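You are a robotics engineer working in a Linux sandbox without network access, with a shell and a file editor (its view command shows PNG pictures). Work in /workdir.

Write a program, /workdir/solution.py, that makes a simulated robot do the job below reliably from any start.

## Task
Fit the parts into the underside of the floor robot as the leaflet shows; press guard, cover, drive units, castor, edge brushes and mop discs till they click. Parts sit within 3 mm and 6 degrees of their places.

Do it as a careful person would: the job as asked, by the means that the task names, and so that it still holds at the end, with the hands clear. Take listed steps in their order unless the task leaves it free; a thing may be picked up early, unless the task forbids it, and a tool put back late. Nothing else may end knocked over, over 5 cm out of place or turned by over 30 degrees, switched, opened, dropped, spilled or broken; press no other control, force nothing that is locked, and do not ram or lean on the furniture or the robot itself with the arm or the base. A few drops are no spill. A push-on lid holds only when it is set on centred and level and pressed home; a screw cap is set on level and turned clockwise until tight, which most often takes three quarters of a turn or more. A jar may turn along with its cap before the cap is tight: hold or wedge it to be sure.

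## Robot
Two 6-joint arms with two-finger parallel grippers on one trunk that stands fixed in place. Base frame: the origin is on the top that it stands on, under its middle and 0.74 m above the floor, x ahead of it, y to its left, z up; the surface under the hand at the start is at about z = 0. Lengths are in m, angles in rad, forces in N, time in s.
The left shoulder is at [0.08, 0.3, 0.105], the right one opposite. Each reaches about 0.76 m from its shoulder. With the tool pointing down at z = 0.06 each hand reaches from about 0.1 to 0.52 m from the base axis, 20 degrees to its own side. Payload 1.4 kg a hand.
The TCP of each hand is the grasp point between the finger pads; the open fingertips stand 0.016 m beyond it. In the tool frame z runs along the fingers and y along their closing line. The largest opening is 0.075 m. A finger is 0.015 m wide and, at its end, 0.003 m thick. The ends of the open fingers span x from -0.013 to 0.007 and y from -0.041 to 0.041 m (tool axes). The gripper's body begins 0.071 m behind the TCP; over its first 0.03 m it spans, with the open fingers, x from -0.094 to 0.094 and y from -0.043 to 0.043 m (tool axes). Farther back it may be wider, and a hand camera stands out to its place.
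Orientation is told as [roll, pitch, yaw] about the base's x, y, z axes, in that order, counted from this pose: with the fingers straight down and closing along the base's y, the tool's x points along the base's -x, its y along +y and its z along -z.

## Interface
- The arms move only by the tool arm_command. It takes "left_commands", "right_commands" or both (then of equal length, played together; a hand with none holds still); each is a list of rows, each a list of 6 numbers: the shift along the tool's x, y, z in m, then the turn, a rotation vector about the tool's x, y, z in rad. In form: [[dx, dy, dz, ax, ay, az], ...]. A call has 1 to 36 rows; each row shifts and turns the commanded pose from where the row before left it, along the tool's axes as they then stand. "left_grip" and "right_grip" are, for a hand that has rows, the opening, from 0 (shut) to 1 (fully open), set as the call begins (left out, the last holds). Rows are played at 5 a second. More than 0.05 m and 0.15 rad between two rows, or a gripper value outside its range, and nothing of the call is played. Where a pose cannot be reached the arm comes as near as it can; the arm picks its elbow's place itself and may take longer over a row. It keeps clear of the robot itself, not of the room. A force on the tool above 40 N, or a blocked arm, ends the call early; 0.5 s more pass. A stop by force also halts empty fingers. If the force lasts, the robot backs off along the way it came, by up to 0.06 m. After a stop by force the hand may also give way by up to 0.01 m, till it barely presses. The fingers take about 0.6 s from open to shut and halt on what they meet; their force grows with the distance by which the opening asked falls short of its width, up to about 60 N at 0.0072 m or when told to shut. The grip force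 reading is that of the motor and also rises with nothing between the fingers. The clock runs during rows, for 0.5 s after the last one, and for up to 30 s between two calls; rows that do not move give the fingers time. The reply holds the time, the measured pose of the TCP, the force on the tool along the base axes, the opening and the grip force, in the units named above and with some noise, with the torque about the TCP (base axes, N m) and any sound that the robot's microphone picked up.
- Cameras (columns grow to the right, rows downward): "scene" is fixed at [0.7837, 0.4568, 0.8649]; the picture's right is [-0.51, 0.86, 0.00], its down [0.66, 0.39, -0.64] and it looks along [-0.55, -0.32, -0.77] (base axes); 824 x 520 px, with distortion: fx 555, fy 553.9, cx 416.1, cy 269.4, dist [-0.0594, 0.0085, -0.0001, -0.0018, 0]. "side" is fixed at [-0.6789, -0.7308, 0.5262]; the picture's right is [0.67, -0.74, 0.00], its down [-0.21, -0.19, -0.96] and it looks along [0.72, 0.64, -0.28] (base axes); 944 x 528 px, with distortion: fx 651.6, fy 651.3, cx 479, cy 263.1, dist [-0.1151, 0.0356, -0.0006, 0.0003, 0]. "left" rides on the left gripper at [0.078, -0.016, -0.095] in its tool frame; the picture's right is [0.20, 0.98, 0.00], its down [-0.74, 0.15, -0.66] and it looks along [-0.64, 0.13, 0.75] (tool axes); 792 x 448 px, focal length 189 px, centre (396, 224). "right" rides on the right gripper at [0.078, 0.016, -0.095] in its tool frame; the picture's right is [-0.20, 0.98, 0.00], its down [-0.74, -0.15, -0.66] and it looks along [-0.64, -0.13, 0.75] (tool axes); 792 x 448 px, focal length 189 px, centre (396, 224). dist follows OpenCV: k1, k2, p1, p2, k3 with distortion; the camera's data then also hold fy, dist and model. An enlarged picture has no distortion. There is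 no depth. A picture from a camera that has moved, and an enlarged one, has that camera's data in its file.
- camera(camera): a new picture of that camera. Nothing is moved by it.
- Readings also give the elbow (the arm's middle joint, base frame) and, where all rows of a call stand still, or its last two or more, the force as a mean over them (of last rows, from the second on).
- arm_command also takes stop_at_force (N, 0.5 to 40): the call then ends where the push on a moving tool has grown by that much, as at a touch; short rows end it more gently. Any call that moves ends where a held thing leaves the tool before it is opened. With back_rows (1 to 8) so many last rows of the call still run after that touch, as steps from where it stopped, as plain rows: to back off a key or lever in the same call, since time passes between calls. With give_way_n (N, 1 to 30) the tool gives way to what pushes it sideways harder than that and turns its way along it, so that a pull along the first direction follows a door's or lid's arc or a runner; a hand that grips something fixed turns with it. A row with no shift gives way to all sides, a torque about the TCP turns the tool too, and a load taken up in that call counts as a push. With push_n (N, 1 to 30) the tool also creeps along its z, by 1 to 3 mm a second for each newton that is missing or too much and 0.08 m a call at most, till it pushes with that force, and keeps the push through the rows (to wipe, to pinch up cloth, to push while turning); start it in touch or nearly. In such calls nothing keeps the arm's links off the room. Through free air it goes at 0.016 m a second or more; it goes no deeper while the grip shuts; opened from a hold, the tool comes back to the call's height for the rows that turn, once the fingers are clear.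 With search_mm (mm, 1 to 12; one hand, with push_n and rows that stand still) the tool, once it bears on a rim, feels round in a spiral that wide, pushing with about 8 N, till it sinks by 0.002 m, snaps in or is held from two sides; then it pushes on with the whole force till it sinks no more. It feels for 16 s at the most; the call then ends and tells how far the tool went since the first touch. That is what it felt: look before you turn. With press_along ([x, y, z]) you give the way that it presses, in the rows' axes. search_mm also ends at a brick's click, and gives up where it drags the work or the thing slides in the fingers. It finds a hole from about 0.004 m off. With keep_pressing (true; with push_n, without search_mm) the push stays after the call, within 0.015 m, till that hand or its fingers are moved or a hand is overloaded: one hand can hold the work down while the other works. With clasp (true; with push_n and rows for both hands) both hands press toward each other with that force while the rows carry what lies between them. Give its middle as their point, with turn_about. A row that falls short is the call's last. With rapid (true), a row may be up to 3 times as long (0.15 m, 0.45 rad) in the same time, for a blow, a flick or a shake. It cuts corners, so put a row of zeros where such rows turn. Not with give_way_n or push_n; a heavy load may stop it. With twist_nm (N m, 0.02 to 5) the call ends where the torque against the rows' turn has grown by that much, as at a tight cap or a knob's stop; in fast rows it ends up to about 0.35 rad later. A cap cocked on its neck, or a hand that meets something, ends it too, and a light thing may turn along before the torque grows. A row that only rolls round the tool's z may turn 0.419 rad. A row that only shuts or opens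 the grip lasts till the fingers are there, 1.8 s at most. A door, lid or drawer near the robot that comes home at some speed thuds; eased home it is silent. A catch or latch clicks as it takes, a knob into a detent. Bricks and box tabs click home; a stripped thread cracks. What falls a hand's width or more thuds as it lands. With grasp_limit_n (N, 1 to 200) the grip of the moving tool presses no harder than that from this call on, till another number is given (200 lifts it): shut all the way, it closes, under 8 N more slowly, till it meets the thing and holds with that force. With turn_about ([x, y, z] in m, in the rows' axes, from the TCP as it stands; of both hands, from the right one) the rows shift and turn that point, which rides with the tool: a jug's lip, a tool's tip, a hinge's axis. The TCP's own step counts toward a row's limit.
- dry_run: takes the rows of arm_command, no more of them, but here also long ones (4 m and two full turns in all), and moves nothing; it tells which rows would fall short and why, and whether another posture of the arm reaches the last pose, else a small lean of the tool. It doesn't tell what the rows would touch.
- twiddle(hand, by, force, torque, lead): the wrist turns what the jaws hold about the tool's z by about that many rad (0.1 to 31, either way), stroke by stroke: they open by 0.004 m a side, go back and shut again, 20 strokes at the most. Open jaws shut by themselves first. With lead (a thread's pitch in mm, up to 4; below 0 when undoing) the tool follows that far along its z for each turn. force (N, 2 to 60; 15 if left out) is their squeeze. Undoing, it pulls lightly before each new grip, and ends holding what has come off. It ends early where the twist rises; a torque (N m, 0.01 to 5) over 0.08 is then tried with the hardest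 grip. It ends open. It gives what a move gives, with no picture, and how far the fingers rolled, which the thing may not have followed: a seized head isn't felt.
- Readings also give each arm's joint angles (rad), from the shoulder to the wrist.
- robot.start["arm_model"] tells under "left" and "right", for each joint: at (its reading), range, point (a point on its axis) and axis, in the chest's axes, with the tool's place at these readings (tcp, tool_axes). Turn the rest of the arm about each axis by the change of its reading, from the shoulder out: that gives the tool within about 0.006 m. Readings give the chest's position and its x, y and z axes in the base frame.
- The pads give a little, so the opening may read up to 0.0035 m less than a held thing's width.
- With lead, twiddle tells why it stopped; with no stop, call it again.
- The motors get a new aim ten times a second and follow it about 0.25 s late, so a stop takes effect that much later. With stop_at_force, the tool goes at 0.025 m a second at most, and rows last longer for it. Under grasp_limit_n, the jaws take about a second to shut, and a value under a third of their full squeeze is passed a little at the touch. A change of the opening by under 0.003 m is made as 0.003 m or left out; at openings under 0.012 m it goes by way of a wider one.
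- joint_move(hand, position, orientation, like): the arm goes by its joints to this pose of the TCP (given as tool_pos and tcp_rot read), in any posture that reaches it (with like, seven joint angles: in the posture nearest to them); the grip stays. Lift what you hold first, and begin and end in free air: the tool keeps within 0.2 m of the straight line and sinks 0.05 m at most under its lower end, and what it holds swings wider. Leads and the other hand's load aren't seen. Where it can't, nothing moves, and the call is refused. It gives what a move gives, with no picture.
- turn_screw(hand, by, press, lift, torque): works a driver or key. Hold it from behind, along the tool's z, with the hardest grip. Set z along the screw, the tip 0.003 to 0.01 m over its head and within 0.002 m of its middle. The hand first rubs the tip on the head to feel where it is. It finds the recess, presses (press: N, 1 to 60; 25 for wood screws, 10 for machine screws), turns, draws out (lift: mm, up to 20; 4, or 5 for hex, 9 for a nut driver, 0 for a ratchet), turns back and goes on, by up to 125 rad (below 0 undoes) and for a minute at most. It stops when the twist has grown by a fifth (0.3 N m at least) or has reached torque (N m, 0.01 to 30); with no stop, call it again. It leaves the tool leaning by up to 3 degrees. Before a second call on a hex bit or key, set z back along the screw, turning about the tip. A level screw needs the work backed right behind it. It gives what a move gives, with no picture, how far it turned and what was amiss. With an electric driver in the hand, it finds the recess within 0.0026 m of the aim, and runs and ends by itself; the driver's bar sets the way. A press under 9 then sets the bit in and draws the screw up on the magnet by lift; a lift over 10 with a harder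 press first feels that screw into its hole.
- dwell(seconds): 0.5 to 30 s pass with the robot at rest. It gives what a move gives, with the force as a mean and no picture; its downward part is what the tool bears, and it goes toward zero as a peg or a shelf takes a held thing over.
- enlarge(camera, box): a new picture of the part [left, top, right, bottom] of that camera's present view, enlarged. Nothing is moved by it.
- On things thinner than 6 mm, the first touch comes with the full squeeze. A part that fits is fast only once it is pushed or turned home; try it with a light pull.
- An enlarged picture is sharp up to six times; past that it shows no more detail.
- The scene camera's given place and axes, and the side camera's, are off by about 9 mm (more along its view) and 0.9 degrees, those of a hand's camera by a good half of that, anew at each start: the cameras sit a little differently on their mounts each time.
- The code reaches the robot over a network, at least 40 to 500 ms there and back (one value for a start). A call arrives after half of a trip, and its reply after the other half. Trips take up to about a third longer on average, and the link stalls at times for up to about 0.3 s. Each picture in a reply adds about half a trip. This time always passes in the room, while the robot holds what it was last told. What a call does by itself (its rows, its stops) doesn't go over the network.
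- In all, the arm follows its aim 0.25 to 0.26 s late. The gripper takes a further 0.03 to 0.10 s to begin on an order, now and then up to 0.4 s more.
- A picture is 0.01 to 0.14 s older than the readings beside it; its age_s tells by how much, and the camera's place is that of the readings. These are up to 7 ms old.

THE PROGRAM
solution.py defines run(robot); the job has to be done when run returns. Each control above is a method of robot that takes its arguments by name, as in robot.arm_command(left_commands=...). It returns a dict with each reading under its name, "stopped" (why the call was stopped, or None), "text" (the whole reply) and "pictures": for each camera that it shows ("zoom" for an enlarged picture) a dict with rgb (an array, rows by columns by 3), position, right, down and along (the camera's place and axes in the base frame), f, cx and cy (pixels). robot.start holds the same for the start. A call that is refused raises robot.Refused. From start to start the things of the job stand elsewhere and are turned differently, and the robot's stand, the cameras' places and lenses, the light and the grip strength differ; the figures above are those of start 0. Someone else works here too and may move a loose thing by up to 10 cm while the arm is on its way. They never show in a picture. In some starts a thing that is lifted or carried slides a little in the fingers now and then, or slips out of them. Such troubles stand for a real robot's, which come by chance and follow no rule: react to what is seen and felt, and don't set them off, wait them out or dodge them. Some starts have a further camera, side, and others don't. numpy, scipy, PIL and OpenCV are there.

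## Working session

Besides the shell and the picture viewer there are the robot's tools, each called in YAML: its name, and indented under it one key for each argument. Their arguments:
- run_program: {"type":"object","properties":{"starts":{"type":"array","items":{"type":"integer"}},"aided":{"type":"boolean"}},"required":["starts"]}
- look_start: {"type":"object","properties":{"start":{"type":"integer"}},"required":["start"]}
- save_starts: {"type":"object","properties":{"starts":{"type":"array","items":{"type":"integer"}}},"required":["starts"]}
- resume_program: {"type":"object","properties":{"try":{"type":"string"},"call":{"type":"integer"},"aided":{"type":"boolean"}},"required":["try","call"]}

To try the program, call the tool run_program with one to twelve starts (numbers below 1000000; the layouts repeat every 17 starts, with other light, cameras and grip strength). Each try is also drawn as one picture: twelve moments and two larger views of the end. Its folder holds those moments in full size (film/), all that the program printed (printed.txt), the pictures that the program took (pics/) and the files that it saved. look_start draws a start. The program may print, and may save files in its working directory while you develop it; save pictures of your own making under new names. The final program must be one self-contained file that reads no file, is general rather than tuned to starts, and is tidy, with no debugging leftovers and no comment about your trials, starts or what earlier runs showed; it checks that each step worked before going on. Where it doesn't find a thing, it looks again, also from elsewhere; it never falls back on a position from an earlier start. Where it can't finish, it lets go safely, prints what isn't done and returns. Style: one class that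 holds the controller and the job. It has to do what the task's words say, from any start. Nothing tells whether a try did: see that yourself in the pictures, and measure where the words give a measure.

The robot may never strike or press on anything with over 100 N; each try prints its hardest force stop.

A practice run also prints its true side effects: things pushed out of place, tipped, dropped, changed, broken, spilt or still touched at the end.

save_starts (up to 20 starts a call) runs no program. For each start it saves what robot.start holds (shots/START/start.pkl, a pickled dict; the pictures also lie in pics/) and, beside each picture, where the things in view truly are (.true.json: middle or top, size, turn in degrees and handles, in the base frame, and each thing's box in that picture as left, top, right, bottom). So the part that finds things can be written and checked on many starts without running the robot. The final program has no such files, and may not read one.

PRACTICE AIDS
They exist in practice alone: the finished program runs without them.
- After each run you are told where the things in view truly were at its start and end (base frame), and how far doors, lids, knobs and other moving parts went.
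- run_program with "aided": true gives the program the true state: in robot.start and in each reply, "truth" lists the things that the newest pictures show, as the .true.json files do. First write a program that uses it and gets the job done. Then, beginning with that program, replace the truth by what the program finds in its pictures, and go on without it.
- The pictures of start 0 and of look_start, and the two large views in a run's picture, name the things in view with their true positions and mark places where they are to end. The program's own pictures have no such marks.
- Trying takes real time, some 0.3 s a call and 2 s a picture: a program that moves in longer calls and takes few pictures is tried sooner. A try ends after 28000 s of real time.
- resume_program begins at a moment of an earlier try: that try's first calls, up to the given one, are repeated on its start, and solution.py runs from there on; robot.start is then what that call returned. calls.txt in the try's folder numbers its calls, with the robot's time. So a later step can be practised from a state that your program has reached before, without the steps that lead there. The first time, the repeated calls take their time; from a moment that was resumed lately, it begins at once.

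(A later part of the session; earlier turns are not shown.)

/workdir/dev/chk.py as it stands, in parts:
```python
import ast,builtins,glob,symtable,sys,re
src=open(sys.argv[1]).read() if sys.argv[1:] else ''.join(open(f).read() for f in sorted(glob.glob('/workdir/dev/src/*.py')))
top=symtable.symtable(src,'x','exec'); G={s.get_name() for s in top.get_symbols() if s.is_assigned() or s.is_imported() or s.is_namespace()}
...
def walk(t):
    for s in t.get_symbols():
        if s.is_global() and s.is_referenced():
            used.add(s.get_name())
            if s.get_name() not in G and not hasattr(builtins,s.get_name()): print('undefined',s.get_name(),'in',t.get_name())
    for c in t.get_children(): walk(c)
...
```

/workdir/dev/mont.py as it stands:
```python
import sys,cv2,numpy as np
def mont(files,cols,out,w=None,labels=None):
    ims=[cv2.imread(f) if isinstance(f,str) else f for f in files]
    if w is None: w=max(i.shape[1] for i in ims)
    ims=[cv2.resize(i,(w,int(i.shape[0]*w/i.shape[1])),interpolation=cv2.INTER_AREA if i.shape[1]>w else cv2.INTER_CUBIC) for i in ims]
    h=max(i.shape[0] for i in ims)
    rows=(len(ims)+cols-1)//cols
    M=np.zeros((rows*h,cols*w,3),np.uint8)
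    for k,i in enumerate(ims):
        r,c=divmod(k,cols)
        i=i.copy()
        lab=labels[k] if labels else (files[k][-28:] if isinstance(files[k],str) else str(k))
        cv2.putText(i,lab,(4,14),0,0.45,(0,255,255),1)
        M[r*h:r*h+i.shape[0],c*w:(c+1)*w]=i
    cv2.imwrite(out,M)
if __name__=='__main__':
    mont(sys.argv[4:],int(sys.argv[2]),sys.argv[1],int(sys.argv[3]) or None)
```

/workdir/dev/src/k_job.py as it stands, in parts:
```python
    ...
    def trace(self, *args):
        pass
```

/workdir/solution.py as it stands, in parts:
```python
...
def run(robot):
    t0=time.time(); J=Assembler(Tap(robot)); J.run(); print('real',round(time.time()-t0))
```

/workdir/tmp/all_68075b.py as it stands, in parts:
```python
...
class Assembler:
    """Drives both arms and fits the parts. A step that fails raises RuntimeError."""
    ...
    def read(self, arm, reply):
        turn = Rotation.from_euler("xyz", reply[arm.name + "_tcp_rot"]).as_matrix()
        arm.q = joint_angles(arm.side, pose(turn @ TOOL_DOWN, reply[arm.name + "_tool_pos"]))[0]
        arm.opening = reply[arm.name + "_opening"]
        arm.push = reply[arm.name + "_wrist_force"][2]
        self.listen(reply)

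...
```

```bash
cd /workdir/dev/src; cat h_look.py i_search.py j_plan.py
```

```text
    # -------------------------------------------------------- looking

    def look(self, arm, points):
        """The hand camera's enlarged view of the points."""
        given, place = self.robot.start["pictures"][arm.name], true_camera(arm, arm.q)
        local = carry(inverse(place), points)
        spots = local[:, :2] / np.maximum(local[:, 2:], 0.02) * given["f"] + [given["cx"], given["cy"]]
        size = np.array(given["rgb"].shape[1::-1], float)
        low, high = np.clip(spots.min(0), 0, size), np.clip(spots.max(0), 0, size)
        extent = size * np.clip(((high - low) / size).max(), 0.18, 1.0)
        corner = np.clip((low + high - extent) / 2, 0, size - extent)
        reply = self.robot.enlarge(camera=arm.name, box=np.r_[corner, corner + extent].round().astype(int).tolist())
        self.listen(reply)
        picture = reply["pictures"]["zoom"]
        if arm.balance is None:
            arm.balance = board_tint([picture, given])
        if arm.balance is None:
            raise RuntimeError(f"the {arm.name} camera does not show the board")
        return make_view(picture, place, [(hand_shape(arm.opening).hulls, true_tool(arm, arm.q))], arm.balance)

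    def covered(self, view, without=None):
        """The same view with the known parts, but for one, as things that block the sight."""
        parts = [(p.kind.model.hulls, p.pose) for p in self.parts if p is not without and p.pose is not None]
        return altered(view, blockers=view.blockers + parts)

    def viewpoints(self, arm, points, best_distance, unlike):
        """The best free posture, if any, unlike those given, from which the camera sees the points."""
        q = arm.postures
        tools = true_tool(arm, q)
        cameras = tools @ mount(arm)
        local = carry(inverse(cameras), points)
        slopes = local[..., :2] / np.maximum(local[..., 2:], 0.01)
        seen = (np.abs(slopes[..., 0]) < 1.5) & (np.abs(slopes[..., 1]) < 1.1)
        in_tool = carry(inverse(tools), points)
        seen &= ~hidden(in_tool.reshape(-1, 3), mount(arm)[:3, 3], hand_shape(arm.opening).hulls).reshape(seen.shape)
        sight = cameras[:, :3, 3] - points.mean(0)
        cost = (4 * (1 - seen.mean(1)) + 2 * np.abs(np.log(norm(sight) / best_distance))
                + 2.5 * (1 - unit(sight)[:, 2]) + 0.3 * norm(slopes.mean(1)))
        cost += 2 * sum(np.exp(-(norm((q - other) * [2, 2, 2, 1.5, 1.5, 0.7]) / 1.2) ** 2) for other in unlike)
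        order = np.argsort(cost)[:400]
        order = order[seen[order].mean(1) >= 0.6]
        return q[order[self.room(arm, q[order], self.obstacles(arm)) > 28 * MM][:1]] if len(order) else []

    # -------------------------------------------------------- the floor robot and the arms' errors

    def view_from_elsewhere(self, arm, points, distance, unlike):
        """A view of the points from a posture unlike those given, to which it is added."""
        self.take_over(arm)
        for q in self.viewpoints(arm, points, distance, unlike):
            unlike.append(q)
            self.travel(arm, q, FULL_OPENING)
            return self.look(arm, (points[:, None] + circle(0.045, sides=8)).reshape(-1, 3))
        raise RuntimeError(f"the {arm.name} camera cannot get a view there")

    def search_deck(self, arm, view, spots):
        """The best fit of the floor robot to a view: first of its round outline, then at every yaw."""
        disc, fits = disc_shape(), [Record(quality=0.0)]
        discs = [anneal(disc, start, self.deck_doubt(arm, start[:3, 3]) + np.diag([5 * MM] * 2 + [0] * 4) ** 2, [view], 5)
                 for start, _ in prospects(disc, np.eye(4)[None], spots, [view], 10 * MM, 6)]
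        for best in sorted(discs, key=lambda found: -found.score)[:2]:
            turned = best.pose @ spin(np.radians(np.arange(0, 360, 4)))
            scores = rate_edges(self.deck_model, best.pose, turned, [view], 3 * MM)
            peaks = np.flatnonzero((scores >= np.roll(scores, 1)) & (scores >= np.roll(scores, -1)))
            fits += [locate(self.deck_model, turned[k], np.diag([8 * MM] * 3 + [0.03, 0.03, 0.05]) ** 2, [view])
                     for k in peaks[np.argsort(-scores[peaks])[:3]]]
        return max(fits, key=lambda found: found.quality)

    def deck_doubt(self, arm, middle):
        """The covariance of where the floor robot seems to be, for what is unknown of the arm's errors."""
        jacobian = camera_jacobian(arm, arm.q, middle)
        return 2 * jacobian @ arm.covariance @ jacobian.T + np.diag([1.5 * MM] * 3 + [0.006] * 3) ** 2

    def find_floor_robot(self):
        area = np.array(list(product(np.arange(0.15, 0.56, 0.01), np.arange(-0.42, 0.43, 0.01), [DECK_HEIGHT])))
        tried = {arm.name: [] for arm in self.arms}
        for arm in 4 * self.arms[::1 if self.deck is None or self.deck[1, 3] > 0 else -1]:
            spots = area[area[:, 1] * arm.side > -0.1]
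            with suppress(RuntimeError):
                view = self.view_from_elsewhere(arm, spots[::47], 0.35, tried[arm.name])
                found = self.search_deck(arm, view, spots)
                self.trace("robot", view, self.deck_model, found, getattr(found, "pose", None))
                if found.quality > 0.45 and found.count > 120:
                    return self.move_deck(found.pose)
        raise RuntimeError("the floor robot was not found")

    def move_deck(self, place):
        """Takes note of where the floor robot is, with all that lies in it."""
        place = level(place, DECK_HEIGHT)
        for part in self.parts:
            if part.pose is not None and norm(part.pose[:2, 3] - self.deck[:2, 3]) < 0.135 and part.pose[2, 3] > 0.04:
                part.pose = place @ inverse(self.deck) @ part.pose
        self.deck = place

    def find_board(self):
        """Finds the board under the floor robot and the leaflet behind it."""
        model, tried, views = board_shape(), [], []
        for _ in range(3):
            for arm in self.arms[::-1]:
                points = self.deck[:3, 3] + list(product((-0.16, 0, 0.18), arm.side * np.array([0.1, 0.25, 0.4]), [-0.06]))
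                with suppress(RuntimeError):
                    views.append(self.view_from_elsewhere(arm, points, 0.38, tried))
                    views[-1].blockers.append((self.deck_model.hulls, self.deck))
            turned = shift(*self.deck[:2, 3]) @ spin(np.radians(np.arange(-180, 0, 3)))
            start = turned[np.argmax([rate_colours(model, place, place[None], views) for place in turned])]
            board = locate(model, start, np.diag([0.03, 0.03, 0.001, 0.003, 0.003, 0.05]) ** 2, views)
            behind = level(board.pose, 0) @ shift(y=0.174)
            doubt = np.linalg.inv(framed(behind[:3, :3], [0.02, 0.008, 0.002, 0.01, 0.005, 0.025]))
            leaflet = locate(leaflet_shape(), behind, doubt, views)
            for view in views: self.trace("board", view, model, board, start); self.trace("leaflet", view, leaflet_shape(), leaflet, behind)
            if board.support > 0.3 and leaflet.support > 0.25:
                break
        self.board, self.leaflet = level(board.pose, 0), level(leaflet.pose, 0)

    def sight_deck(self, arm):
        """Looks at the floor robot and, if it is made out, learns the arm's errors from that."""
        covariance = self.deck_doubt(arm, carry(self.deck, self.deck_model.centre))
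        margin = 2 * np.sqrt(np.trace(covariance[:3, :3]))
        view = self.look(arm, carry(self.deck, circle(0.145 + margin)))
        found = locate(self.deck_model, self.deck, covariance, [view])
        if found.quality < 0.5 and margin > 0.02:
            found = self.search_deck(arm, view, self.deck[:3, 3] + np.mgrid[-8:9, -8:9, 0:1].reshape(3, -1).T * 0.01)
        if found.quality < 0.45 or found.count < 120:
            return False
        camera = self.deck @ inverse(found.pose) @ view.pose
        lever = np.eye(6)
        lever[:3, 3:] = cross(camera[:3, 3] - carry(self.deck, self.deck_model.centre), np.eye(3))
        lever[:3, 3:] = -lever[:3, 3:].T
        scatter = lever @ np.linalg.inv(found.information) @ lever.T * 4 + np.diag([0.6 * MM] * 3 + [0.0025] * 3) ** 2
        arm.sightings.append(Record(q=arm.q, camera=camera, weight=np.linalg.cholesky(np.linalg.inv(scatter)).T))
        calibrate(arm)
        return True

    def learn_arm(self, arm, wanted=9):
        self.take_over(arm)
        points = carry(self.deck, np.vstack([circle(0.12, sides=12), circle(0.06, sides=6)]))
        tried = []
        while len(arm.sightings) < wanted and len(tried) < 2 * wanted:
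            for q in self.viewpoints(arm, points, 0.25, tried):
                self.travel(arm, q, FULL_OPENING)
                self.sight_deck(arm)
            tried.append(arm.q)
        if len(arm.sightings) < 4:
            raise RuntimeError(f"the {arm.name} camera does not make out the floor robot")

    def prepare(self):
        for arm in self.arms:
            self.anchor(arm)
            self.play(arm, arm.q + np.outer(np.linspace(0.25, 1, 4), [0, -0.25, 0.1, -0.1, 0, 0]))
            self.travel(arm, arm.rest)
        self.find_floor_robot()
        for arm in sorted(self.arms, key=lambda arm: -norm(arm.q - arm.rest)):
            self.learn_arm(arm)
        left, right = (arm.errors[6:8] for arm in self.arms)
        self.stand = shift(0.06) @ shift(*(left + right) / 2) @ spin((right[0] - left[0]) / 0.6) @ shift(-0.06)
        self.find_board()

    # -------------------------------------------------------- searching

    def ground(self, spots):
        """The height of the table, the board or the floor robot under each spot."""
        on_board = (np.abs(carry(inverse(self.board), spots)[:, :2]) < BOARD_HALF).all(1)
        on_deck = norm((spots - self.deck[:3, 3])[:, :2]) < 0.137
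        return np.where(on_deck, DECK_HEIGHT, on_board * BOARD_HEIGHT)

    def patch_spots(self, middle, with_deck):
        """The spots of a square patch where a missing part may lie."""
        spots = middle + np.mgrid[-15:16, -15:16, 0:1].reshape(3, -1).T * 8 * MM
        spots[:, 2] = self.ground(spots)
        taken = [body for body in self.obstacles() if body.half[2] > 10 * MM]
        free = clearances(spots + [0, 0, 15 * MM], 0.0, taken) > 4 * MM
        return spots[free & (with_deck | (spots[:, 2] < DECK_HEIGHT))]

    def patch_views(self, spots, tried):
        """Two views of the spots, if possible by the hand on their side."""
        views = []
        for arm in self.arms[::1 if spots[:, 1].mean() > 0 else -1]:
            for _ in range(2 - len(views)):
                with suppress(RuntimeError):
                    view = self.view_from_elsewhere(arm, spots[::len(spots) // 40 + 1] + [0, 0, 0.02], 0.27, tried)
                    views.append(self.covered(view))
                    views[-1].blockers.append((self.deck_model.hulls, self.deck))
        return views

    def recognise(self, spots, views, missing, finds):
        """Adds to finds the fits of the missing parts to the likeliest places among the spots."""
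        starts = []
        for kind in self.kinds:
            for side in kind.sides if any(part.kind is kind for part in missing) else ():
                count = 36 if abs(side[2, 2]) < 0.5 else 1 if kind.round else 18
                stances = resting(kind, side, np.arange(count) * np.pi / 18)
                starts += [Record(kind=kind, pose=start, score=score) for start, score in
                           prospects(kind.sketch, stances, spots, views, 4 * MM, 2 + len(kind.seats)) if score > 0.08]
        for start in sorted(starts, key=lambda start: -start.score):
            kind, sure = start.kind, [find for _, find in self.allot(missing, finds) if find.quality > SURE]
            wanted = sum(part.kind is kind for part in missing) - sum(find.kind is kind for find in sure)
            if not wanted or any(overlap(start, find) for find in sure):
                continue
            uneven = np.ptp(self.ground(carry(start.pose, kind.corners * 1.2))) > 0 or start.pose[2, 3] > DECK_HEIGHT - MM
            tilt, height = (0.16, 6 * MM) if uneven else (0.03, 2 * MM)
            covariance = np.diag([5 * MM, 5 * MM, height, tilt, tilt, 0.12]) ** 2
            guess = anneal(kind.sketch, start.pose, covariance, views)
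            if guess.score > 0.4:
                place = refine(kind.model, guess.pose, views, np.linalg.inv(covariance), (6, 4, 3), start.pose).pose
                each = [locate(kind.model, place, np.diag([1.5 * MM] * 3 + [0.025] * 3) ** 2, [view], False) for view in views]
                finds.append(Record(kind=kind, pose=place, quality=np.mean([found.quality for found in each]), score=guess.score))

    def allot(self, missing, finds):
        """Pairs of a missing part and the best find of its kind that nothing else lies on."""
        pairs, taken = [], [part for part in self.parts if part.pose is not None and part.seat is None]
        for find in sorted(finds, key=lambda find: -find.quality):
            vacant = [part for part in missing if part.kind is find.kind and all(part is not other for other, _ in pairs)]
            if vacant and find.quality > SEEN and not any(overlap(find, other) for other in taken):
                pairs.append((vacant[0], find))
                taken.append(find)
        return pairs

    def confirm(self, find, tried):
        """Settles a doubtful find by a closer look."""
        find.quality = 0.0
        for arm in self.arms[::1 if find.pose[1, 3] > 0 else -1]:
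            with suppress(RuntimeError):
                view = self.covered(self.view_from_elsewhere(arm, carry(find.pose, find.kind.corners), 0.2, tried))
                view.blockers.append((self.deck_model.hulls, self.deck))
                found = locate(find.kind.model, find.pose, np.diag([3 * MM] * 3 + [0.05] * 3) ** 2, [view])
                self.trace("confirm", view, find.kind.model, found, find.pose)
                if found.quality > 0.38 and found.edge > 0.65:
                    find.pose, find.quality = found.pose, max(found.quality, SURE + 0.01)
                return

    def search(self):
        """Looks over the table, patch by patch and twice if need be, until no part is missing."""
        missing = [part for part in self.parts if part.pose is None]
        lasts = [part.last[:3, 3] * [1, 1, 0] for part in missing if part.last is not None]
        middles = sorted(lasts + self.patches(), key=lambda middle: min([norm(middle - last) for last in lasts], default=0))
        tried, finds = [], []
        for number, middle in enumerate(lasts + 2 * middles):
            spots = self.patch_spots(middle, bool(lasts))
            views = self.patch_views(spots, tried) if len(spots) > 30 else []
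            if views:
                self.recognise(spots, views, missing, finds)
            self.trace("patch", number, middle.round(2), len(views), [(f.kind.name[:9], round(float(f.quality), 2)) for _, f in self.allot(missing, finds)])
            while True:
                pairs = self.allot(missing, finds)
                doubtful = [find for _, find in pairs if find.quality <= SURE]
                if not doubtful or (len(pairs) < len(missing) and number < len(middles)):
                    break
                self.confirm(doubtful[-1], tried)
            if len(pairs) == len(missing):
                break
        for part, find in pairs:
            part.pose, part.last = find.pose, None
            self.trace("found", part.kind.name, (part.pose[:3, 3] * 1e3).round(), round(np.degrees(tilt_of(part.pose))), round(find.quality, 2))
        for part in missing:
            if part.pose is None:
                raise RuntimeError(f"a {part.kind.name} was not found")

    def patches(self):
        """The middles of the patches around the board, the likeliest first."""
        middles = np.array(list(product(np.arange(-0.6, 0.61, 0.24), np.arange(-0.44, 0.45, 0.22), [0])))
        middles = middles[np.argsort(norm((np.abs(middles) - [0.28, 0, 0]) * [1, 0.9, 1]) + 0.1 * middles[:, 1])]
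        middles = carry(self.board, middles)
        return [m for m in middles if min(norm(m[:2] - [0.06, y]) for y in (0.3, -0.3)) < 0.66 and m[0] > -0.15]

    # -------------------------------------------------------- planning

    def stands(self, part):
        """Free level places where the part can be set down to be taken anew."""
        kind = part.kind
        yaws = spin(np.arange(0, 2 * np.pi / kind.turns - 0.01, np.pi / 9))
        stances = list(yaws)
        if kind.lying is not None and tilt_of(part.pose) > 0.8:
            stances += list(spin(np.arange(0, 2 * np.pi, np.pi / 6)) @ kind.lying)
        stances = np.array([shift(*-carry(s, kind.model.centre)[:2], -carry(s, kind.corners)[:, 2].min()) @ s
                            for s in stances])
        spots = np.array([(x, y, 0) for x in np.arange(0.12, 0.49, 0.03) for y in np.arange(-0.48, 0.49, 0.04)])
        places = (pose(position=spots)[:, None] @ stances).reshape(-1, 4, 4)
        corners = carry(places, kind.corners)
        beyond = (np.abs(carry(inverse(self.board), corners)[..., :2]) - [0.39, 0.16]).max(-1)
        on_board = beyond.max(1) < -8 * MM
        places[on_board, 2, 3] += BOARD_HEIGHT
        places = places[on_board | (beyond.min(1) > 15 * MM)]
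        things = [b for b in self.obstacles(without=part) if b.half[0] < 0.3]
        corners = carry(places, np.vstack([kind.corners, (kind.corners + kind.model.centre) / 2]))
        corners[..., 2] = 20 * MM
        return places[clearances(corners, 0.0, things).min(1) >= 20 * MM]

    def hold_costs(self, arm, kind, places, spare):
        """Tool poses and their costs by place, way round and grip; infinite where out of reach."""
        tools = places[:, None, None] @ spins(kind)[:, None] @ np.array([g.pose for g in kind.grips])
        costs = np.full(tools.shape[:-2], np.inf)
        likely = (tools[..., 2, 2] < -0.5) & (norm(carry(tools, WRIST) - [0.06, 0.3 * arm.side, 0.105]) < 0.61)
        slack = np.minimum(*(solve(arm, raised(tools[likely], height))[1] for height in (0, HOVER)))
        slack -= spare[np.nonzero(likely)[0]]
        lean = np.arccos(-np.clip(tools[likely][:, 2, 2], -1, 1))
        costs[likely] = np.where(slack > 0, 1.2 * lean ** 2 + 0.4 * np.exp(-np.abs(slack) / 0.06), np.inf)
        return tools, costs

    def hand_room(self, arm, tool, opening, bulks):
        """How much room is to spare around the hand at a tool pose and on its way up from there."""
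        q = solve(arm, pose(position=np.outer([0, 0.4, 1], HOVER * upward(tool))) @ tool)[0]
        centres, radii = arm_balls(arm, q, opening)
        needed = np.where(np.arange(len(radii)) < 2 * len(FINGER_BALLS), 1.0 * MM, 6 * MM)
        return (clearances(centres, radii, bulks) - needed).min()

    def plan(self, part, seats):
        """The first of the fewest, easiest carries that bring the part to one of the seats."""
        kind, bulks = part.kind, self.obstacles(without=part)
        for staged in (False, True):
            ends = [raised(self.deck @ seat, kind.release) for seat in seats]
            places = np.array([part.pose, *ends, *(self.stands(part) if staged else ())])
            seat_rows = np.arange(1, 1 + len(seats))
            spare = np.where(np.arange(len(places)) > len(seats), 0.08, 0.03)
            tools, costs = map(np.array, zip(*(self.hold_costs(arm, kind, places, spare) for arm in self.arms)))
            costs[:, seat_rows] *= np.where([g.seats for g in kind.grips], 1.5, np.inf)
            checked = set()
            for _ in range(400):
                total, holds = cheapest_carries(costs, seat_rows)
                fresh = [hold for hold in holds if hold not in checked]
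                if not fresh:
                    break
                for hold in fresh:
                    checked.add(hold)
                    widths = [kind.grips[hold[3]].width + extra for extra in ((0, 6 * MM) if hold[1] in seat_rows else (0, 12 * MM))]
                    room = min(self.hand_room(self.arms[hold[0]], tools[hold], min(width, FULL_OPENING), bulks) for width in widths)
                    costs[hold] += np.inf if room < -2 * MM else 0.3 * max(0.0, 1.0 - room / MM)
            if holds and not fresh and (staged or total < 2.2):
                take, put = holds[:2]
                seat = seats[put[1] - 1] if put[1] in seat_rows else None
                return Record(part=part, arm=self.arms[take[0]], grip=kind.grips[take[3]], seat=seat, total=total,
                              opening=min(kind.grips[take[3]].width + 16 * MM, FULL_OPENING),
                              start=part.pose @ spins(kind)[take[2]], way=spins(kind)[put[2]], stand=places[put[1]])
        raise RuntimeError(f"no arm can bring the {kind.name} to its place")

    def best_move(self, parts, seats):
        moves = []
        for part in parts:
            with suppress(RuntimeError):
                moves.append(self.plan(part, seats))
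        if not moves:
            raise RuntimeError(f"no arm can bring the {parts[0].kind.name} to its place")
        return min(moves, key=lambda move: move.total)

    def plan_press(self, part, seat):
        """The arm, its tool pose on the deck and the point of the tool that press on a part's top."""
        kind, options = part.kind, []
        turns = (seat @ spins(kind)[:, None] @ np.array([g.pose for g in kind.grips if g.seats])).reshape(-1, 4, 4)
        tips = np.outer(np.tanh(-turns[:, 2, 0] / 0.1), [5 * MM, 0, 0]) + [0, 0, 16 * MM]
        tools = pose(turns[:, :3, :3], carry(seat, [0, 0, kind.height])) @ pose(position=-tips)
        for arm in self.arms:
            slack = np.minimum(*(solve(arm, raised(self.deck @ tools, height))[1] for height in (0, HOVER)))
            costs = np.arccos(np.clip(-tools[:, 2, 2], -1, 1)) + np.exp(-slack / 0.08) + 0.2 * (norm(arm.q - arm.rest) < 0.15)
            options += [(cost, arm, tool, tip) for cost, tool, tip, spare in zip(costs, tools, tips, slack) if spare > 0.02]
        bulks = self.obstacles(without=part)
        for _, arm, tool, tip in sorted(options, key=lambda option: option[0]):
            if self.hand_room(arm, self.deck @ tool, kind.span, bulks) > -2 * MM:
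                return arm, tool, tip
        raise RuntimeError(f"no arm can press on the {kind.name}")
```

```bash
cd /workdir/dev/src; cat k_job.py; cat ../aid.py ../plantest.py ../stub_full.py ../lib.py
```

```text
    # -------------------------------------------------------- parts in view

    def sight_part(self, arm, part, sigmas, axes=np.eye(3), coarse=True):
        """Looks at a part and fits its model, starting from where it should be."""
        kind = part.kind
        margin = 2.5 * max(sigmas[:3]) + 6 * MM
        corners = kind.corners + margin * np.sign(kind.corners - kind.model.centre)
        view = self.covered(self.look(arm, carry(part.pose, corners)), part)
        view.blockers.append((self.deck_model.hulls, self.deck))
        covariance = np.linalg.inv(framed(axes, sigmas))
        if kind.round:
            keep = np.eye(6)
            keep[3:, 3:] -= 0.99 * np.outer(part.pose[:3, 2], part.pose[:3, 2])
            covariance = keep @ covariance @ keep.T
        found = locate(kind.model, part.pose, covariance, [view], coarse)
        self.trace("part", view, kind.model, found, part.pose)
        return found

    def sight_loose(self, arm, part, sigmas, coarse=True):
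        found = self.sight_part(arm, part, sigmas, coarse=coarse)
        if found.quality < SEEN:
            self.lose(part, "is not where it was")
        part.pose = found.pose

    def sight_held(self, arm):
        """Measures how the held part sits in the fingers."""
        part, tool = arm.part, true_tool(arm, arm.q)
        part.pose = tool @ arm.held
        if self.holds(arm):
            for sigmas in ([2 * MM, 0.6 * MM, 2.5 * MM, 0.02, 0.06, 0.02], [6 * MM, MM, 6 * MM, 0.04, 0.25, 0.04]):
                found = self.sight_part(arm, part, sigmas, tool[:3, :3])
                if found.edge > 0.68:
                    break
            if found.quality > SEEN:
                part.pose, arm.held = found.pose, inverse(tool) @ found.pose
                return
        raise RuntimeError(f"the {part.kind.name} is not held as it should be")

    def deck_here(self, arm):
        """The floor robot's pose as this arm's camera sees it from where it is."""
        view = self.covered(self.look(arm, carry(self.deck, circle(0.14))))
        found = locate(self.deck_model, self.deck, np.diag([3 * MM] * 3 + [0.015] * 3) ** 2, [view])
        self.trace("deck", view, self.deck_model, found, self.deck)
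        if found.edge < 0.6:
            raise RuntimeError("the floor robot is not where it was")
        return found.pose

    def lose(self, part, why):
        part.last, part.pose = part.pose, None
        raise RuntimeError(f"the {part.kind.name} {why}")

    # -------------------------------------------------------- carrying

    def pick(self, move):
        part, arm, grip = move.part, move.arm, move.grip
        part.pose = move.start
        rise = upward(part.pose @ grip.pose)
        tips = carry(grip.pose, FINGERTIPS)
        above = (part.kind.corners @ part.pose[:3, :3].T @ rise).max() - (tips @ part.pose[:3, :3].T @ rise).min()
        self.take_over(arm)
        hover = shift(*max(HOVER, above + 15 * MM) * rise) @ part.pose @ grip.pose
        self.travel(arm, solve(arm, hover)[0], move.opening)
        self.sight_loose(arm, part, [4 * MM, 4 * MM, 2 * MM, 0.025, 0.025, 0.08])
        self.reach(arm, shift(*(min(above, 20 * MM) + 4 * MM) * rise) @ part.pose @ grip.pose, tolerance=1.5 * MM)
        self.sight_loose(arm, part, [1.5 * MM, 1.5 * MM, MM, 0.02, 0.02, 0.03], coarse=False)
        self.reach(arm, part.pose @ grip.pose, tolerance=1.5 * MM, tries=3)
        self.set_grip(arm, 0.0, grasp_limit_n=SQUEEZE)
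        arm.part, arm.width, arm.held = part, grip.width, inverse(true_tool(arm, arm.q)) @ part.pose
        arm.origin, part.clicked, part.presses = part.pose, False, 0
        if self.holds(arm):
            self.glide(arm, raised(true_tool(arm, arm.q), HOVER), lead=1.4)
        self.sight_held(arm)

    def let_go(self, arm):
        arm.part.pose = true_tool(arm, arm.q) @ arm.held
        self.set_grip(arm, arm.opening + 9 * MM)
        arm.part = None
        self.lift(arm)

    def holds(self, arm):
        return abs(arm.opening - arm.width) < 5 * MM

    def set_down(self, arm, place):
        part = arm.part
        self.travel(arm, solve(arm, raised(place, 25 * MM) @ inverse(arm.held))[0])
        with suppress(RuntimeError):
            self.sight_held(arm)
        if not self.holds(arm):
            raise RuntimeError(f"the {part.kind.name} has slipped out of the fingers")
        self.reach(arm, raised(place, 3 * MM) @ inverse(arm.held), tolerance=2 * MM, tries=3)
        foot = carry(true_tool(arm, arm.q) @ arm.held, part.kind.corners)[:, 2].min()
        self.dip(arm, foot - carry(place, part.kind.corners)[:, 2].min() + 3 * MM, carry(arm.held, part.kind.model.centre))
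        self.let_go(arm)
        part.pose = place

    # -------------------------------------------------------- fitting

    def align(self, arm, seat, height, tolerance=0.9 * MM):
        """Brings the held part to a height over its seat and returns the seat as seen from there."""
        kind = arm.part.kind
        weights = [1, 1, 0.4, 0.02, 0.02, 0 if kind.round else kind.model.radius]
        for attempt in range(4):
            self.sight_held(arm)
            seen = self.deck_here(arm) @ seat
            miss = gap(arm.part.pose, raised(seen, height))
            self.trace("miss", miss)
            if attempt == 3 or norm(miss * weights) < tolerance * (1 + 0.4 * attempt):
                return seen
            self.reach(arm, raised(seen, height) @ inverse(arm.held), tolerance=tolerance, pivot=arm.held[:3, 3], tries=4)

    def insert(self, arm, seat):
        """Lowers the held part into its seat as far as the fingers allow, and lets go."""
        part, kind = arm.part, arm.part.kind
        self.travel(arm, solve(arm, raised(self.deck @ seat, kind.mouth + 22 * MM) @ inverse(arm.held))[0])
        for _ in range(4):
            seen = self.align(arm, seat, kind.mouth + 3 * MM)
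            release = max(0.0, 2.5 * MM - carry(seat @ inverse(arm.held), FINGERTIPS)[:, 2].min())
            foot = arm.held[:3, 3]

            def height():
                return carry(true_tool(arm, arm.q), foot)[2] - seen[2, 3]

            def entered():
                return height() < max(kind.mouth - 4.5 * MM, release + 2 * MM)

            self.clicked = False
            self.dip(arm, height() - kind.mouth + 5.5 * MM, foot)
            self.trace("dipped", gap(raised(seen, kind.mouth), true_tool(arm, arm.q) @ arm.held))
            if entered() or self.bear_down(arm, foot, (3, 6, 9), entered):
                self.glide(arm, raised(seen, release - MM) @ inverse(arm.held), 3 * MM)
                self.trace("down", gap(raised(seen, release), true_tool(arm, arm.q) @ arm.held))
                if kind.clicks and release < 2 * MM:
                    self.bear_down(arm, foot, PRESSES[:-2], lambda: self.clicked)
                part.clicked = self.clicked
                return self.let_go(arm)
            self.glide(arm, raised(seen, kind.mouth + 8 * MM) @ inverse(arm.held))
        raise RuntimeError(f"the {kind.name} does not go in")

    def press_home(self, part, seat):
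        """Presses on the top of a part that lies in its seat with the fingertips."""
        kind = part.kind
        part.presses += 1
        arm, tool, tip = self.plan_press(part, seat)
        self.take_over(arm)
        self.travel(arm, solve(arm, raised(self.deck @ tool, 30 * MM))[0], kind.span)
        top = self.deck_here(arm) @ tool
        proud = max(0.0, carry(inverse(self.deck @ seat) @ part.pose, kind.model.corners)[:, 2].max() - kind.height)
        self.reach(arm, raised(top, proud + 4 * MM), tolerance=1.2 * MM, pivot=tip)
        self.clicked = False
        self.dip(arm, proud + 6 * MM, tip)
        self.bear_down(arm, tip, PRESSES if kind.clicks else PRESSES[:2], lambda: self.clicked)
        part.clicked |= self.clicked
        self.lift(arm, 35 * MM)
        self.set_grip(arm, FULL_OPENING)
        return arm

    def check_seat(self, arm, part, seat):
        """Measures how a part lies in its seat and marks it as fitted if it is home."""
        kind = part.kind
        deck = self.deck_here(arm)
        tries = []
        for height in (0.0, kind.mouth):
            part.pose = raised(deck @ seat, height)
            tries.append(self.sight_part(arm, part, [1.5 * MM, 1.5 * MM, 2 * MM + height / 3] + [0.02 + 4 * height] * 2 + [0.02]))
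            if tries[-1].edge > 0.72:
                break
        found = max(tries, key=lambda found: found.quality)
        part.pose = self.deck @ inverse(deck) @ found.pose
        miss = gap(self.deck @ seat, part.pose, kind.model.centre)
        self.trace("seated", miss)
        if part.clicked or (found.quality > SEEN and norm(miss[:3]) < 2.3 * MM and norm(miss[3:5]) < 0.07
                            and (not kind.clicks or part.presses > 1)):
            part.seat, part.pose = seat, self.deck @ seat
        elif found.quality < SEEN:
            self.lose(part, "is not in its place")

    def advance(self, kind):
        """Takes the next step toward fitting a part of this kind."""
        loose = [part for part in self.parts if part.kind is kind and part.seat is None]
        taken = [part.seat[:3, 3] for part in self.parts if part.kind is kind and part.seat is not None]
        seats = [seat for seat in kind.seats if all(norm(seat[:3, 3] - spot) > MM for spot in taken)]
        for part, seat in product(loose, seats):
            relative = inverse(self.deck @ seat) @ part.pose
            way = spins(kind)[np.argmin(tilt_of(relative) + norm(gap(spins(kind), relative)[:, 3:]))]
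            miss = gap(way, relative)
            if norm(miss[:2]) < 3 * MM and miss[2] < kind.mouth - 2 * MM and norm(miss[3:]) < 0.2 and part.presses < 2:
                return self.check_seat(self.press_home(part, seat @ way), part, seat @ way)
        move = self.best_move(loose, seats)
        self.trace("move", move)
        self.pick(move)
        if move.seat is None:
            return self.set_down(move.arm, move.stand @ move.way)
        self.insert(move.arm, move.seat @ move.way)
        self.check_seat(move.arm, move.part, move.seat @ move.way)

    # -------------------------------------------------------- the job

    def free_hand(self, arm):
        """Puts back what the hand still holds and lifts the hand clear."""
        part = arm.part
        if part is not None:
            self.set_grip(arm, 0.0)
            part.pose = true_tool(arm, arm.q) @ arm.held
            if arm.opening > 8 * MM and norm(gap(part.pose, arm.origin)[:3]) > 8 * MM:
                arm.width = arm.opening
                if self.room(arm, arm.q, self.obstacles(arm, part)) < 8 * MM:
                    self.lift(arm, 30 * MM)
                self.set_down(arm, arm.origin)
            else:
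                self.let_go(arm)
            part.last, part.pose = part.pose, None
        elif self.room(arm, arm.q, self.obstacles(arm)) < 10 * MM:
            self.lift(arm)

    def recover(self):
        """Frees the hands and makes sure of where the floor robot is."""
        for arm in self.arms:
            self.free_hand(arm)
        arm = min(self.arms, key=lambda arm: abs(self.deck[1, 3] - 0.3 * arm.side) + 0.2 * (norm(arm.q - arm.rest) < 0.15))
        try:
            self.view_from_elsewhere(arm, carry(self.deck, circle(0.11, sides=12)), 0.25, [])
            self.deck_here(arm)
        except RuntimeError:
            self.find_floor_robot()

    def fit_all(self, kind):
        troubled = False
        for _ in range(8 + 8 * len(kind.seats)):
            if all(part.seat is not None for part in self.parts if part.kind is kind):
                return
            try:
                if troubled:
                    self.recover()
                troubled = False
                if any(part.pose is None for part in self.parts):
                    self.trace("checkpoint")
                    self.search()
                    self.trace("checkpoint")
                self.advance(kind)
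            except RuntimeError as trouble:
                print(f"Trying again: {trouble}.")
                self.trace("TROUBLE", trouble)
                troubled = True
            self.trace("checkpoint")
        raise RuntimeError(f"the {kind.name} could not be fitted")

    def withdraw(self):
        for arm in sorted(self.arms, key=lambda arm: -norm(arm.q - arm.rest)):
            for _ in range(2):
                with suppress(RuntimeError, self.robot.Refused):
                    self.free_hand(arm)
                    self.travel(arm, arm.rest)
                    break

    def run(self):
        try:
            self.prepare()
            for kind in self.kinds:
                self.fit_all(kind)
        except (RuntimeError, self.robot.Refused) as trouble:
            print(f"Stopping: {trouble}.")
        self.withdraw()
        undone = [part.kind.name for part in self.parts if part.seat is None]
        print("Not fitted: " + ", ".join(undone) + "." if undone else "All parts are fitted.")

    def trace(self, *args):
        pass
from lib import *
NAMES=dict(zip(["brush roller","roller guard","battery pack","battery cover","drive unit","ball castor","dust box","filter cassette","edge brush","mop disc"],range(10)))
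def things_of(d):
    return d if isinstance(d,list) else d.get('things',d)
def true_pose(kind,t):
    R=spin(np.radians(t['yaw']))
    if t['tilt']>60: R=R@kind.lying
    return shift(*t['centre'])@R@shift(*-kind.model.centre)
def true_deck(ts):
    t=[t for t in ts if t['name']=='floor robot'][0]; return shift(*t['centre'][:2],DECK_HEIGHT)@spin(np.radians(t['yaw']))
def all_truth(n):
    out={}
    for f in sorted(glob.glob(f'/workdir/shots/{n%17}/pics/*.true.json')):
        for t in things_of(json.load(open(f))): out[t['name'],tuple(t['centre'])]=t
    return list(out.values())
def adopt(J,ts):
    W=J.deck@inverse(true_deck(ts)); J.parts=[]
    if J.board is None: J.board=shift(J.deck[0,3]-0.008,J.deck[1,3])@spin(-np.pi/2); J.leaflet=J.board@shift(y=0.172)
    for t in ts:
        if t['name'] in NAMES:
            k=J.kinds[NAMES[t['name']]]; J.parts.append(Record(kind=k,pose=W@true_pose(k,t),seat=None,tilt=t['tilt'],clicked=False,presses=0,last=None))
        if t['name']=='floor robot board':
            J.board=W@shift(*t['centre'][:2])@spin(np.radians(t['yaw']))
            if J.board[0,1]<0: J.board=J.board@spin(np.pi)
            J.leaflet=J.board@shift(y=0.172)
    for p in J.parts:
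        if 1<p.tilt<60:
            c=carry(inverse(J.board),p.pose[:3,3])[:2]; k=np.argmax(np.abs(c)-[.39,.16]); out=J.board[:3,k]*np.sign(c[k])
            p.pose=nudge(p.pose,np.r_[0,0,0,cross(Z_AXIS,out)*np.radians(p.tilt)],p.kind.model.centre)
class Fake:
    def __init__(s,n): s.start=pickle.load(open(f'/workdir/shots/{n}/start.pkl','rb'))
class Tap:
    """logs calls, counts them"""
    def __init__(s,robot,count=0): s.r=robot; s.n=count; s.start=robot.start; s.Refused=robot.Refused; s.f=open('log.txt','a'); s.last=None
    def note(s,*a): print(*a,file=s.f,flush=True)
    def __getattr__(s,name):
        def call(**k):
            s.n+=1; r=getattr(s.r,name)(**k); s.last=r
            o={a:(len(b) if a.endswith('commands') else np.round(b,3) if a!='camera' and a!='hand' else b) for a,b in k.items() if a not in('like','position','orientation')}
            h=k.get('hand') or ('left' if 'left_commands' in k else 'right' if 'right_commands' in k else None)
            extra=[l for l in r['text'].split('\n') if not l.startswith(('t:','left_','right_','chest','left joints','right joints','stopped'))]
            s.note(s.n,name,' '.join(f'{a}={b}' for a,b in o.items()),*(('z',round(r[h+'_tool_pos'][2]*1e3,1),'F',r[h+'_wrist_force'],'op',r[h+'_opening'],r[h+'_grasp_force']) if h else ()),r['stopped'] or '',' | '.join(extra)[:400] if h else '')
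            return r
        return call
def save(J,name):
    r=J.robot; J.robot=None; pickle.dump((r.n,J.__dict__),open(name+'.pkl','wb')); J.robot=r; r.note('checkpoint',name,r.n)
def load(robot,f):
    n,d=pickle.load(open(f,'rb')); J=Assembler.__new__(Assembler); J.__dict__=d; J.robot=Tap(robot,n) if robot else None
    J.__dict__.setdefault('stand',np.eye(4)); J.kinds=part_kinds(); J.deck_model=deck_shape()
    for p in J.parts: p.kind=[k for k in J.kinds if k.name==p.kind.name][0]
    return J
def fmt(T): return np.r_[T[:3,3]*1e3,np.degrees(rotvec(T[:3,:3]))].round(1)
def fgap(g): return np.r_[g[:3]*1e3,np.degrees(g[3:])].round(1)
def _trace(self,tag,*a):
    if self.robot is None or not hasattr(self.robot,'note'): return
    if len(a)==4 and hasattr(a[0],'image'):
        view,model,found,start=a
        if start is None: return self.robot.note('   ',tag,'nothing')
        self.robot.note('   ',tag,f'q {found.quality:.2f} c {found.colour:.2f} e {found.edge:.2f} s {found.support:.2f} n {found.count}',fgap(gap(start,found.pose,model.centre)))
        cv2.imwrite(f'v{self.robot.n:04d}_{tag}{"b"*len(glob.glob(f"v{self.robot.n:04d}_{tag}*"))}.jpg',draw(view,model,found.pose),[1,80])
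    elif tag=='checkpoint': save(self,f'c{self.robot.n}')
    elif tag=='move':
        m=a[0]; self.robot.note('>>',self.robot.n,m.part.kind.name,m.arm.name,f'lean {np.degrees(m.grip.lean):.0f} total {m.total:.1f} from',(m.start[:3,3]*1e3).round(),f'tilt {np.degrees(tilt_of(m.start)):.0f} to','seat' if m.seat is not None else f'{(m.stand[:3,3]*1e3).round()} tilt {np.degrees(tilt_of(m.stand)):.0f}')
    elif isinstance(a[0],np.ndarray) and len(a)==1: self.robot.note(' >',self.robot.n,tag,fgap(a[0]))
    else: self.robot.note('>>',self.robot.n,tag,*a)
Assembler.trace=_trace
def view_of(J,arm,f,opening=None):
    p=loadpic(f); q=joint_angles(arm.side,camera_pose(p)@inverse(arm.given_mount))[0]
    v=make_view(p,true_camera(arm,q),[(hand_shape(arm.opening if opening is None else opening).hulls,true_tool(arm,q))],arm.balance); v.q=q; return v
def pic_of(run,call):
    fs=sorted(glob.glob(run+'/pics/*_zoom.png'),key=lambda f:int(os.path.basename(f).split('_')[0]))
    calls=[int(l.split()[0]) for l in open(run+'/log.txt') if l.split()[1:2]==['enlarge']]
    return fs[calls.index(call)-len(calls)]
from aid import *
import sys
def setup(n):
    J=Assembler(Fake(n)); ts=all_truth(n); J.deck=true_deck(ts); adopt(J,ts)
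    for t in ts:
        if 'leaflet' in t['name']: J.leaflet=shift(*t['centre'][:2])@spin(np.radians(t['yaw']))@shift(y=-.096)
    for a in J.arms: a.q=a.rest
    return J
def why(J,part):
    k=part.kind; bulks=J.obstacles(without=part); out=[]
    for a in J.arms:
        tools=part.pose@spins(k)[:,None]@np.array([g.pose for g in k.grips]); tools=tools.reshape(-1,4,4)
        sl=np.minimum(*(solve(a,raised(tools,h))[1] for h in (0,HOVER))); ok=np.flatnonzero((sl>0)&(tools[:,2,2]<-.3))
        rs=[(min(J.hand_room(a,tools[i],min(k.grips[i%len(k.grips)].width+e,.075),bulks) for e in (0,.012)),i) for i in ok]
        rs.sort(reverse=True)
        out.append(f'{a.name} maxslack {np.nanmax(sl):.2f} n {len(ok)} '+str([(round(r*1e3),round(np.degrees(k.grips[i%len(k.grips)].lean)),round(np.degrees(np.arccos(-tools[i,2,2]))),round(float(sl[i]),2)) for r,i in rs[:3]]))
    return out
if __name__=='__main__':
  for n in map(int,sys.argv[1:]):
    J=setup(n); line=[]; t0=time.time()
    for k in J.kinds:
        cnt=0
        while True:
            loose=[p for p in J.parts if p.kind is k and p.seat is None]
            if not loose: break
            taken=[p.seat[:3,3] for p in J.parts if p.kind is k and p.seat is not None]; seats=[s for s in k.seats if all(norm(s[:3,3]-t)>MM for t in taken)]
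            try:
                m=J.best_move(loose,seats); cnt+=1
                if cnt>10: raise RuntimeError('loop')
                if m.part.kind is not k: line.append('aside:'+m.part.kind.name)
                if m.seat is None: m.part.pose=m.stand@m.way
                else: m.part.seat=m.seat@m.way; m.part.pose=J.deck@m.part.seat
            except RuntimeError as e:
                p=loose[0]; print('  FAIL',n,k.name,(p.pose[:3,3]*1e3).round(),round(np.degrees(tilt_of(p.pose))),*why(J,p)); p.seat=seats[0]; p.pose=J.deck@p.seat
        line.append(str(cnt))
    print(n,' '.join(line),round(time.time()-t0),'s',flush=True)
import sys; sys.path.insert(0,'/workdir/dev')
from aid import *
def run(robot):
    t0=time.time(); J=Assembler(Tap(robot)); J.run(); print('real',round(time.time()-t0))
import os
os.environ['OPENBLAS_NUM_THREADS']='1'
import glob,os
_d=os.path.dirname(os.path.abspath(__file__))
_src=''.join(open(_f).read() for _f in sorted(glob.glob(_d+'/src/*.py')))
import hashlib; _f=f'{_d}/../tmp/all_{hashlib.md5(_src.encode()).hexdigest()[:6]}.py'
if not os.path.exists(_f): open(_f,'w').write(_src)
exec(compile(_src,_f,'exec'))
import json,pickle,time
from mont import mont
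np.set_printoptions(precision=2,suppress=True,linewidth=200)
def loadpic(f):
    p=json.load(open(f[:-3]+'json')); p['rgb']=np.ascontiguousarray(cv2.imread(f)[:,:,::-1]); return p
def canvas(v,S=1): return cv2.resize(np.clip((v.image[:,:,::-1]/255.)**0.75*330,0,255).astype(np.uint8),None,fx=S,fy=S,interpolation=cv2.INTER_CUBIC)
def draw(v,model,T,im=None,S=1,col=None):
    if im is None: im=canvas(v,S)
    e=visible_edges(model,T,v)
    if len(e.points)<2: return im
    off,w,_=match_edges(v,T,e,1.2,model.centre); u=edge_lines(v,inverse(v.pose)@T,e)[1]
    for a,b in zip(u,w): cv2.circle(im,tuple(np.round(((a+0.5)*S-0.5)*8).astype(int)),7,col or ((0,255,0) if b>0.3 else (0,0,255)),-1,cv2.LINE_AA,3)
    return im
def bundle(build,par,free,obs,blurs=(4,3,2,2,1.5,1.5,1,1,1),prior=None,reg=1.0):
    """obs: records with view, T (pose), optional key; refines shared shape params and each pose"""
    par=dict(par)
    for blur in blurs:
        cache={}
        H=np.eye(len(free))*reg; g=np.zeros(len(free))
        for o in obs:
            key=getattr(o,'key',None)
            if key not in cache:
                mk=(lambda p:build(Record(**p))) if key is None else (lambda p:build(Record(**p),key))
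                cache[key]=mk(par),[mk({**par,k:par[k]+1e-4}) for k in free]
            m,ms=cache[key]
            P=prior if prior is not None else framed(np.eye(3),[.01]*3+[.1]*3)
            f=refine(m,o.T,[o.view],P,(blur,)); o.T=f.pose; o.q=f.support
            e=visible_edges(m,o.T,o.view,2000)
            if len(e.points)<10: continue
            r,w,Jm=match_edges(o.view,o.T,e,blur,m.centre); w=w*e.weight; o.rms=np.sqrt((w*r*r).sum()/w.sum())
            K=np.stack([((((x.points-m.points)[e.index]+(x.bevel-m.bevel)[e.index,None]*e.outward*e.rim[:,None])/1e-4@o.T[:3,:3].T)*Jm[:,:3]).sum(1) if len(x.points)==len(m.points) else 0*r for x in ms],1)
            A=Jm.T@(w[:,None]*Jm)+P; B=Jm.T@(w[:,None]*K); S=np.linalg.solve(A,B)
            H+=K.T@(w[:,None]*K)-B.T@S; g+=K.T@(w*r)-S.T@(Jm.T@(w*r))
        for k,x in zip(free,np.linalg.solve(H,g)): par[k]+=x
    print({k:round(float(par[k]),2) for k in free},'q',np.array([o.q for o in obs]),'rms',round(np.mean([getattr(o,'rms',0) for o in obs]),2))
    return par

cv2.setNumThreads(1)
```

```bash
cd /workdir; pkill -f mem.txt; cat dev/ed.py dev/chk.py; cat > dev/build.py <<'EOF'
"""concatenates dev/src into a self-contained solution, without the trace calls"""
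import ast,glob,sys
src=''.join(open(f).read() for f in sorted(glob.glob('/workdir/dev/src/*.py')))
src=src[:src.index('\n    def trace(self')]
lines=src.split('\n'); drop=set()
def is_trace(n): return isinstance(n,ast.Expr) and isinstance(n.value,ast.Call) and getattr(n.value.func,'attr','')=='trace' and getattr(n.value.func.value,'id','')=='self'
for n in ast.walk(ast.parse(src)):
    if is_trace(n) or (isinstance(n,(ast.For,ast.If)) and all(is_trace(b) for b in n.body) and not n.orelse): drop|=set(range(n.lineno-1,n.end_lineno))
out='\n'.join(l for i,l in enumerate(lines) if i not in drop).rstrip()+'\n\n\ndef run(robot):\n    Assembler(robot).run()\n'
ast.parse(out); assert 'self.trace' not in out
open(sys.argv[1] if len(sys.argv)>1 else '/workdir/solution.py','w').write(out); print(out.count('\n'),'lines')
EOF
python dev/build.py tmp/built.py; python dev/plantest.py 1 4 5 6 7 11 16
```

```text
def sub(f,a,b,n=1):
    f='/workdir/dev/'+f
    s=open(f).read(); assert s.count(a)>=1,(f,a); open(f,'w').write(s.replace(a,b) if n==0 else s.replace(a,b,n))
def cut(f,a,b,new):
    """replace from the start of a up to (not including) b; b=None: to the end"""
    f='/workdir/dev/'+f
    s=open(f).read(); i=s.index(a); j=len(s) if b is None else s.index(b,i+1); open(f,'w').write(s[:i]+new+s[j:])
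import ast,builtins,glob,symtable,sys,re
src=open(sys.argv[1]).read() if sys.argv[1:] else ''.join(open(f).read() for f in sorted(glob.glob('/workdir/dev/src/*.py')))
top=symtable.symtable(src,'x','exec'); G={s.get_name() for s in top.get_symbols() if s.is_assigned() or s.is_imported() or s.is_namespace()}
used=set()
def walk(t):
    for s in t.get_symbols():
        if s.is_global() and s.is_referenced():
            used.add(s.get_name())
            if s.get_name() not in G and not hasattr(builtins,s.get_name()): print('undefined',s.get_name(),'in',t.get_name())
    for c in t.get_children(): walk(c)
walk(top)
meth=set(re.findall(r'^    def (\w+)',src,re.M)); attrs=set(re.findall(r'self\.(\w+)',src)); sets=set(re.findall(r'self\.(\w+)(?= =| \|=|,.* = )',src))
print('unknown attrs',attrs-meth-sets,'unused',(G-used)|(meth-attrs-{'__init__','run'}),'lines',src.count('\n'),'long',sum(len(l)>120 and 'self.trace' not in l for l in src.split('\n')))
1717 lines
  FAIL 1 brush roller [498. 190.   9.] 9 left maxslack -0.18 n 0 [] right maxslack -0.12 n 0 []
1 0 1 1 1 4 3 1 1 2 2 10 s
  FAIL 4 battery cover [ 20. 159.   0.] 0 left maxslack 0.48 n 7 [(-25, 0, 0, 0.42), (-39, -10, 10, 0.48), (-42, 10, 10, 0.33)] right maxslack 0.31 n 3 [(-40, -10, 10, 0.11), (-56, -20, 20, 0.23), (-58, -30, 30, 0.31)]
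4 1 1 1 0 4 2 1 1 2 3 4 s
  FAIL 5 castor [ 611. -547.   14.] 90 left maxslack -0.12 n 0 [] right maxslack 0.42 n 14 [(-3, 90, 30, 0.1), (-7, 90, 45, 0.18), (-7, -90, 45, 0.15)]
5 1 1 1 1 4 0 1 1 2 2 5 s
  FAIL 6 brush roller [496. 512.  10.] 8 left maxslack -0.31 n 0 [] right maxslack -0.12 n 0 []
6 0 1 1 1 6 3 1 1 2 2 12 s
  FAIL 7 drive unit [ 485. -489.   22.] 90 left maxslack -0.12 n 0 [] right maxslack 0.16 n 1 [(-6, -110, 20, 0.16)]
  FAIL 7 filter [ 316. -623.   11.] 21 left maxslack -0.27 n 0 [] right maxslack -0.13 n 0 []
7 2 1 1 1 2 3 1 0 2 2 8 s
  FAIL 11 brush roller [501. 521.   9.] 7 left maxslack -0.30 n 0 [] right maxslack -0.12 n 0 []
11 0 1 1 1 3 3 1 1 2 2 5 s
  FAIL 16 brush roller [495. 107.  11.] 18 left maxslack 0.02 n 1 [(13, -30, 22, 0.02)] right maxslack -0.35 n 0 []
  FAIL 16 drive unit [ 444. -609.   23.] 90 left maxslack -0.12 n 0 [] right maxslack 0.02 n 1 [(7, -110, 20, 0.02)]
16 0 1 1 1 3 3 1 1 2 2 9 s
```

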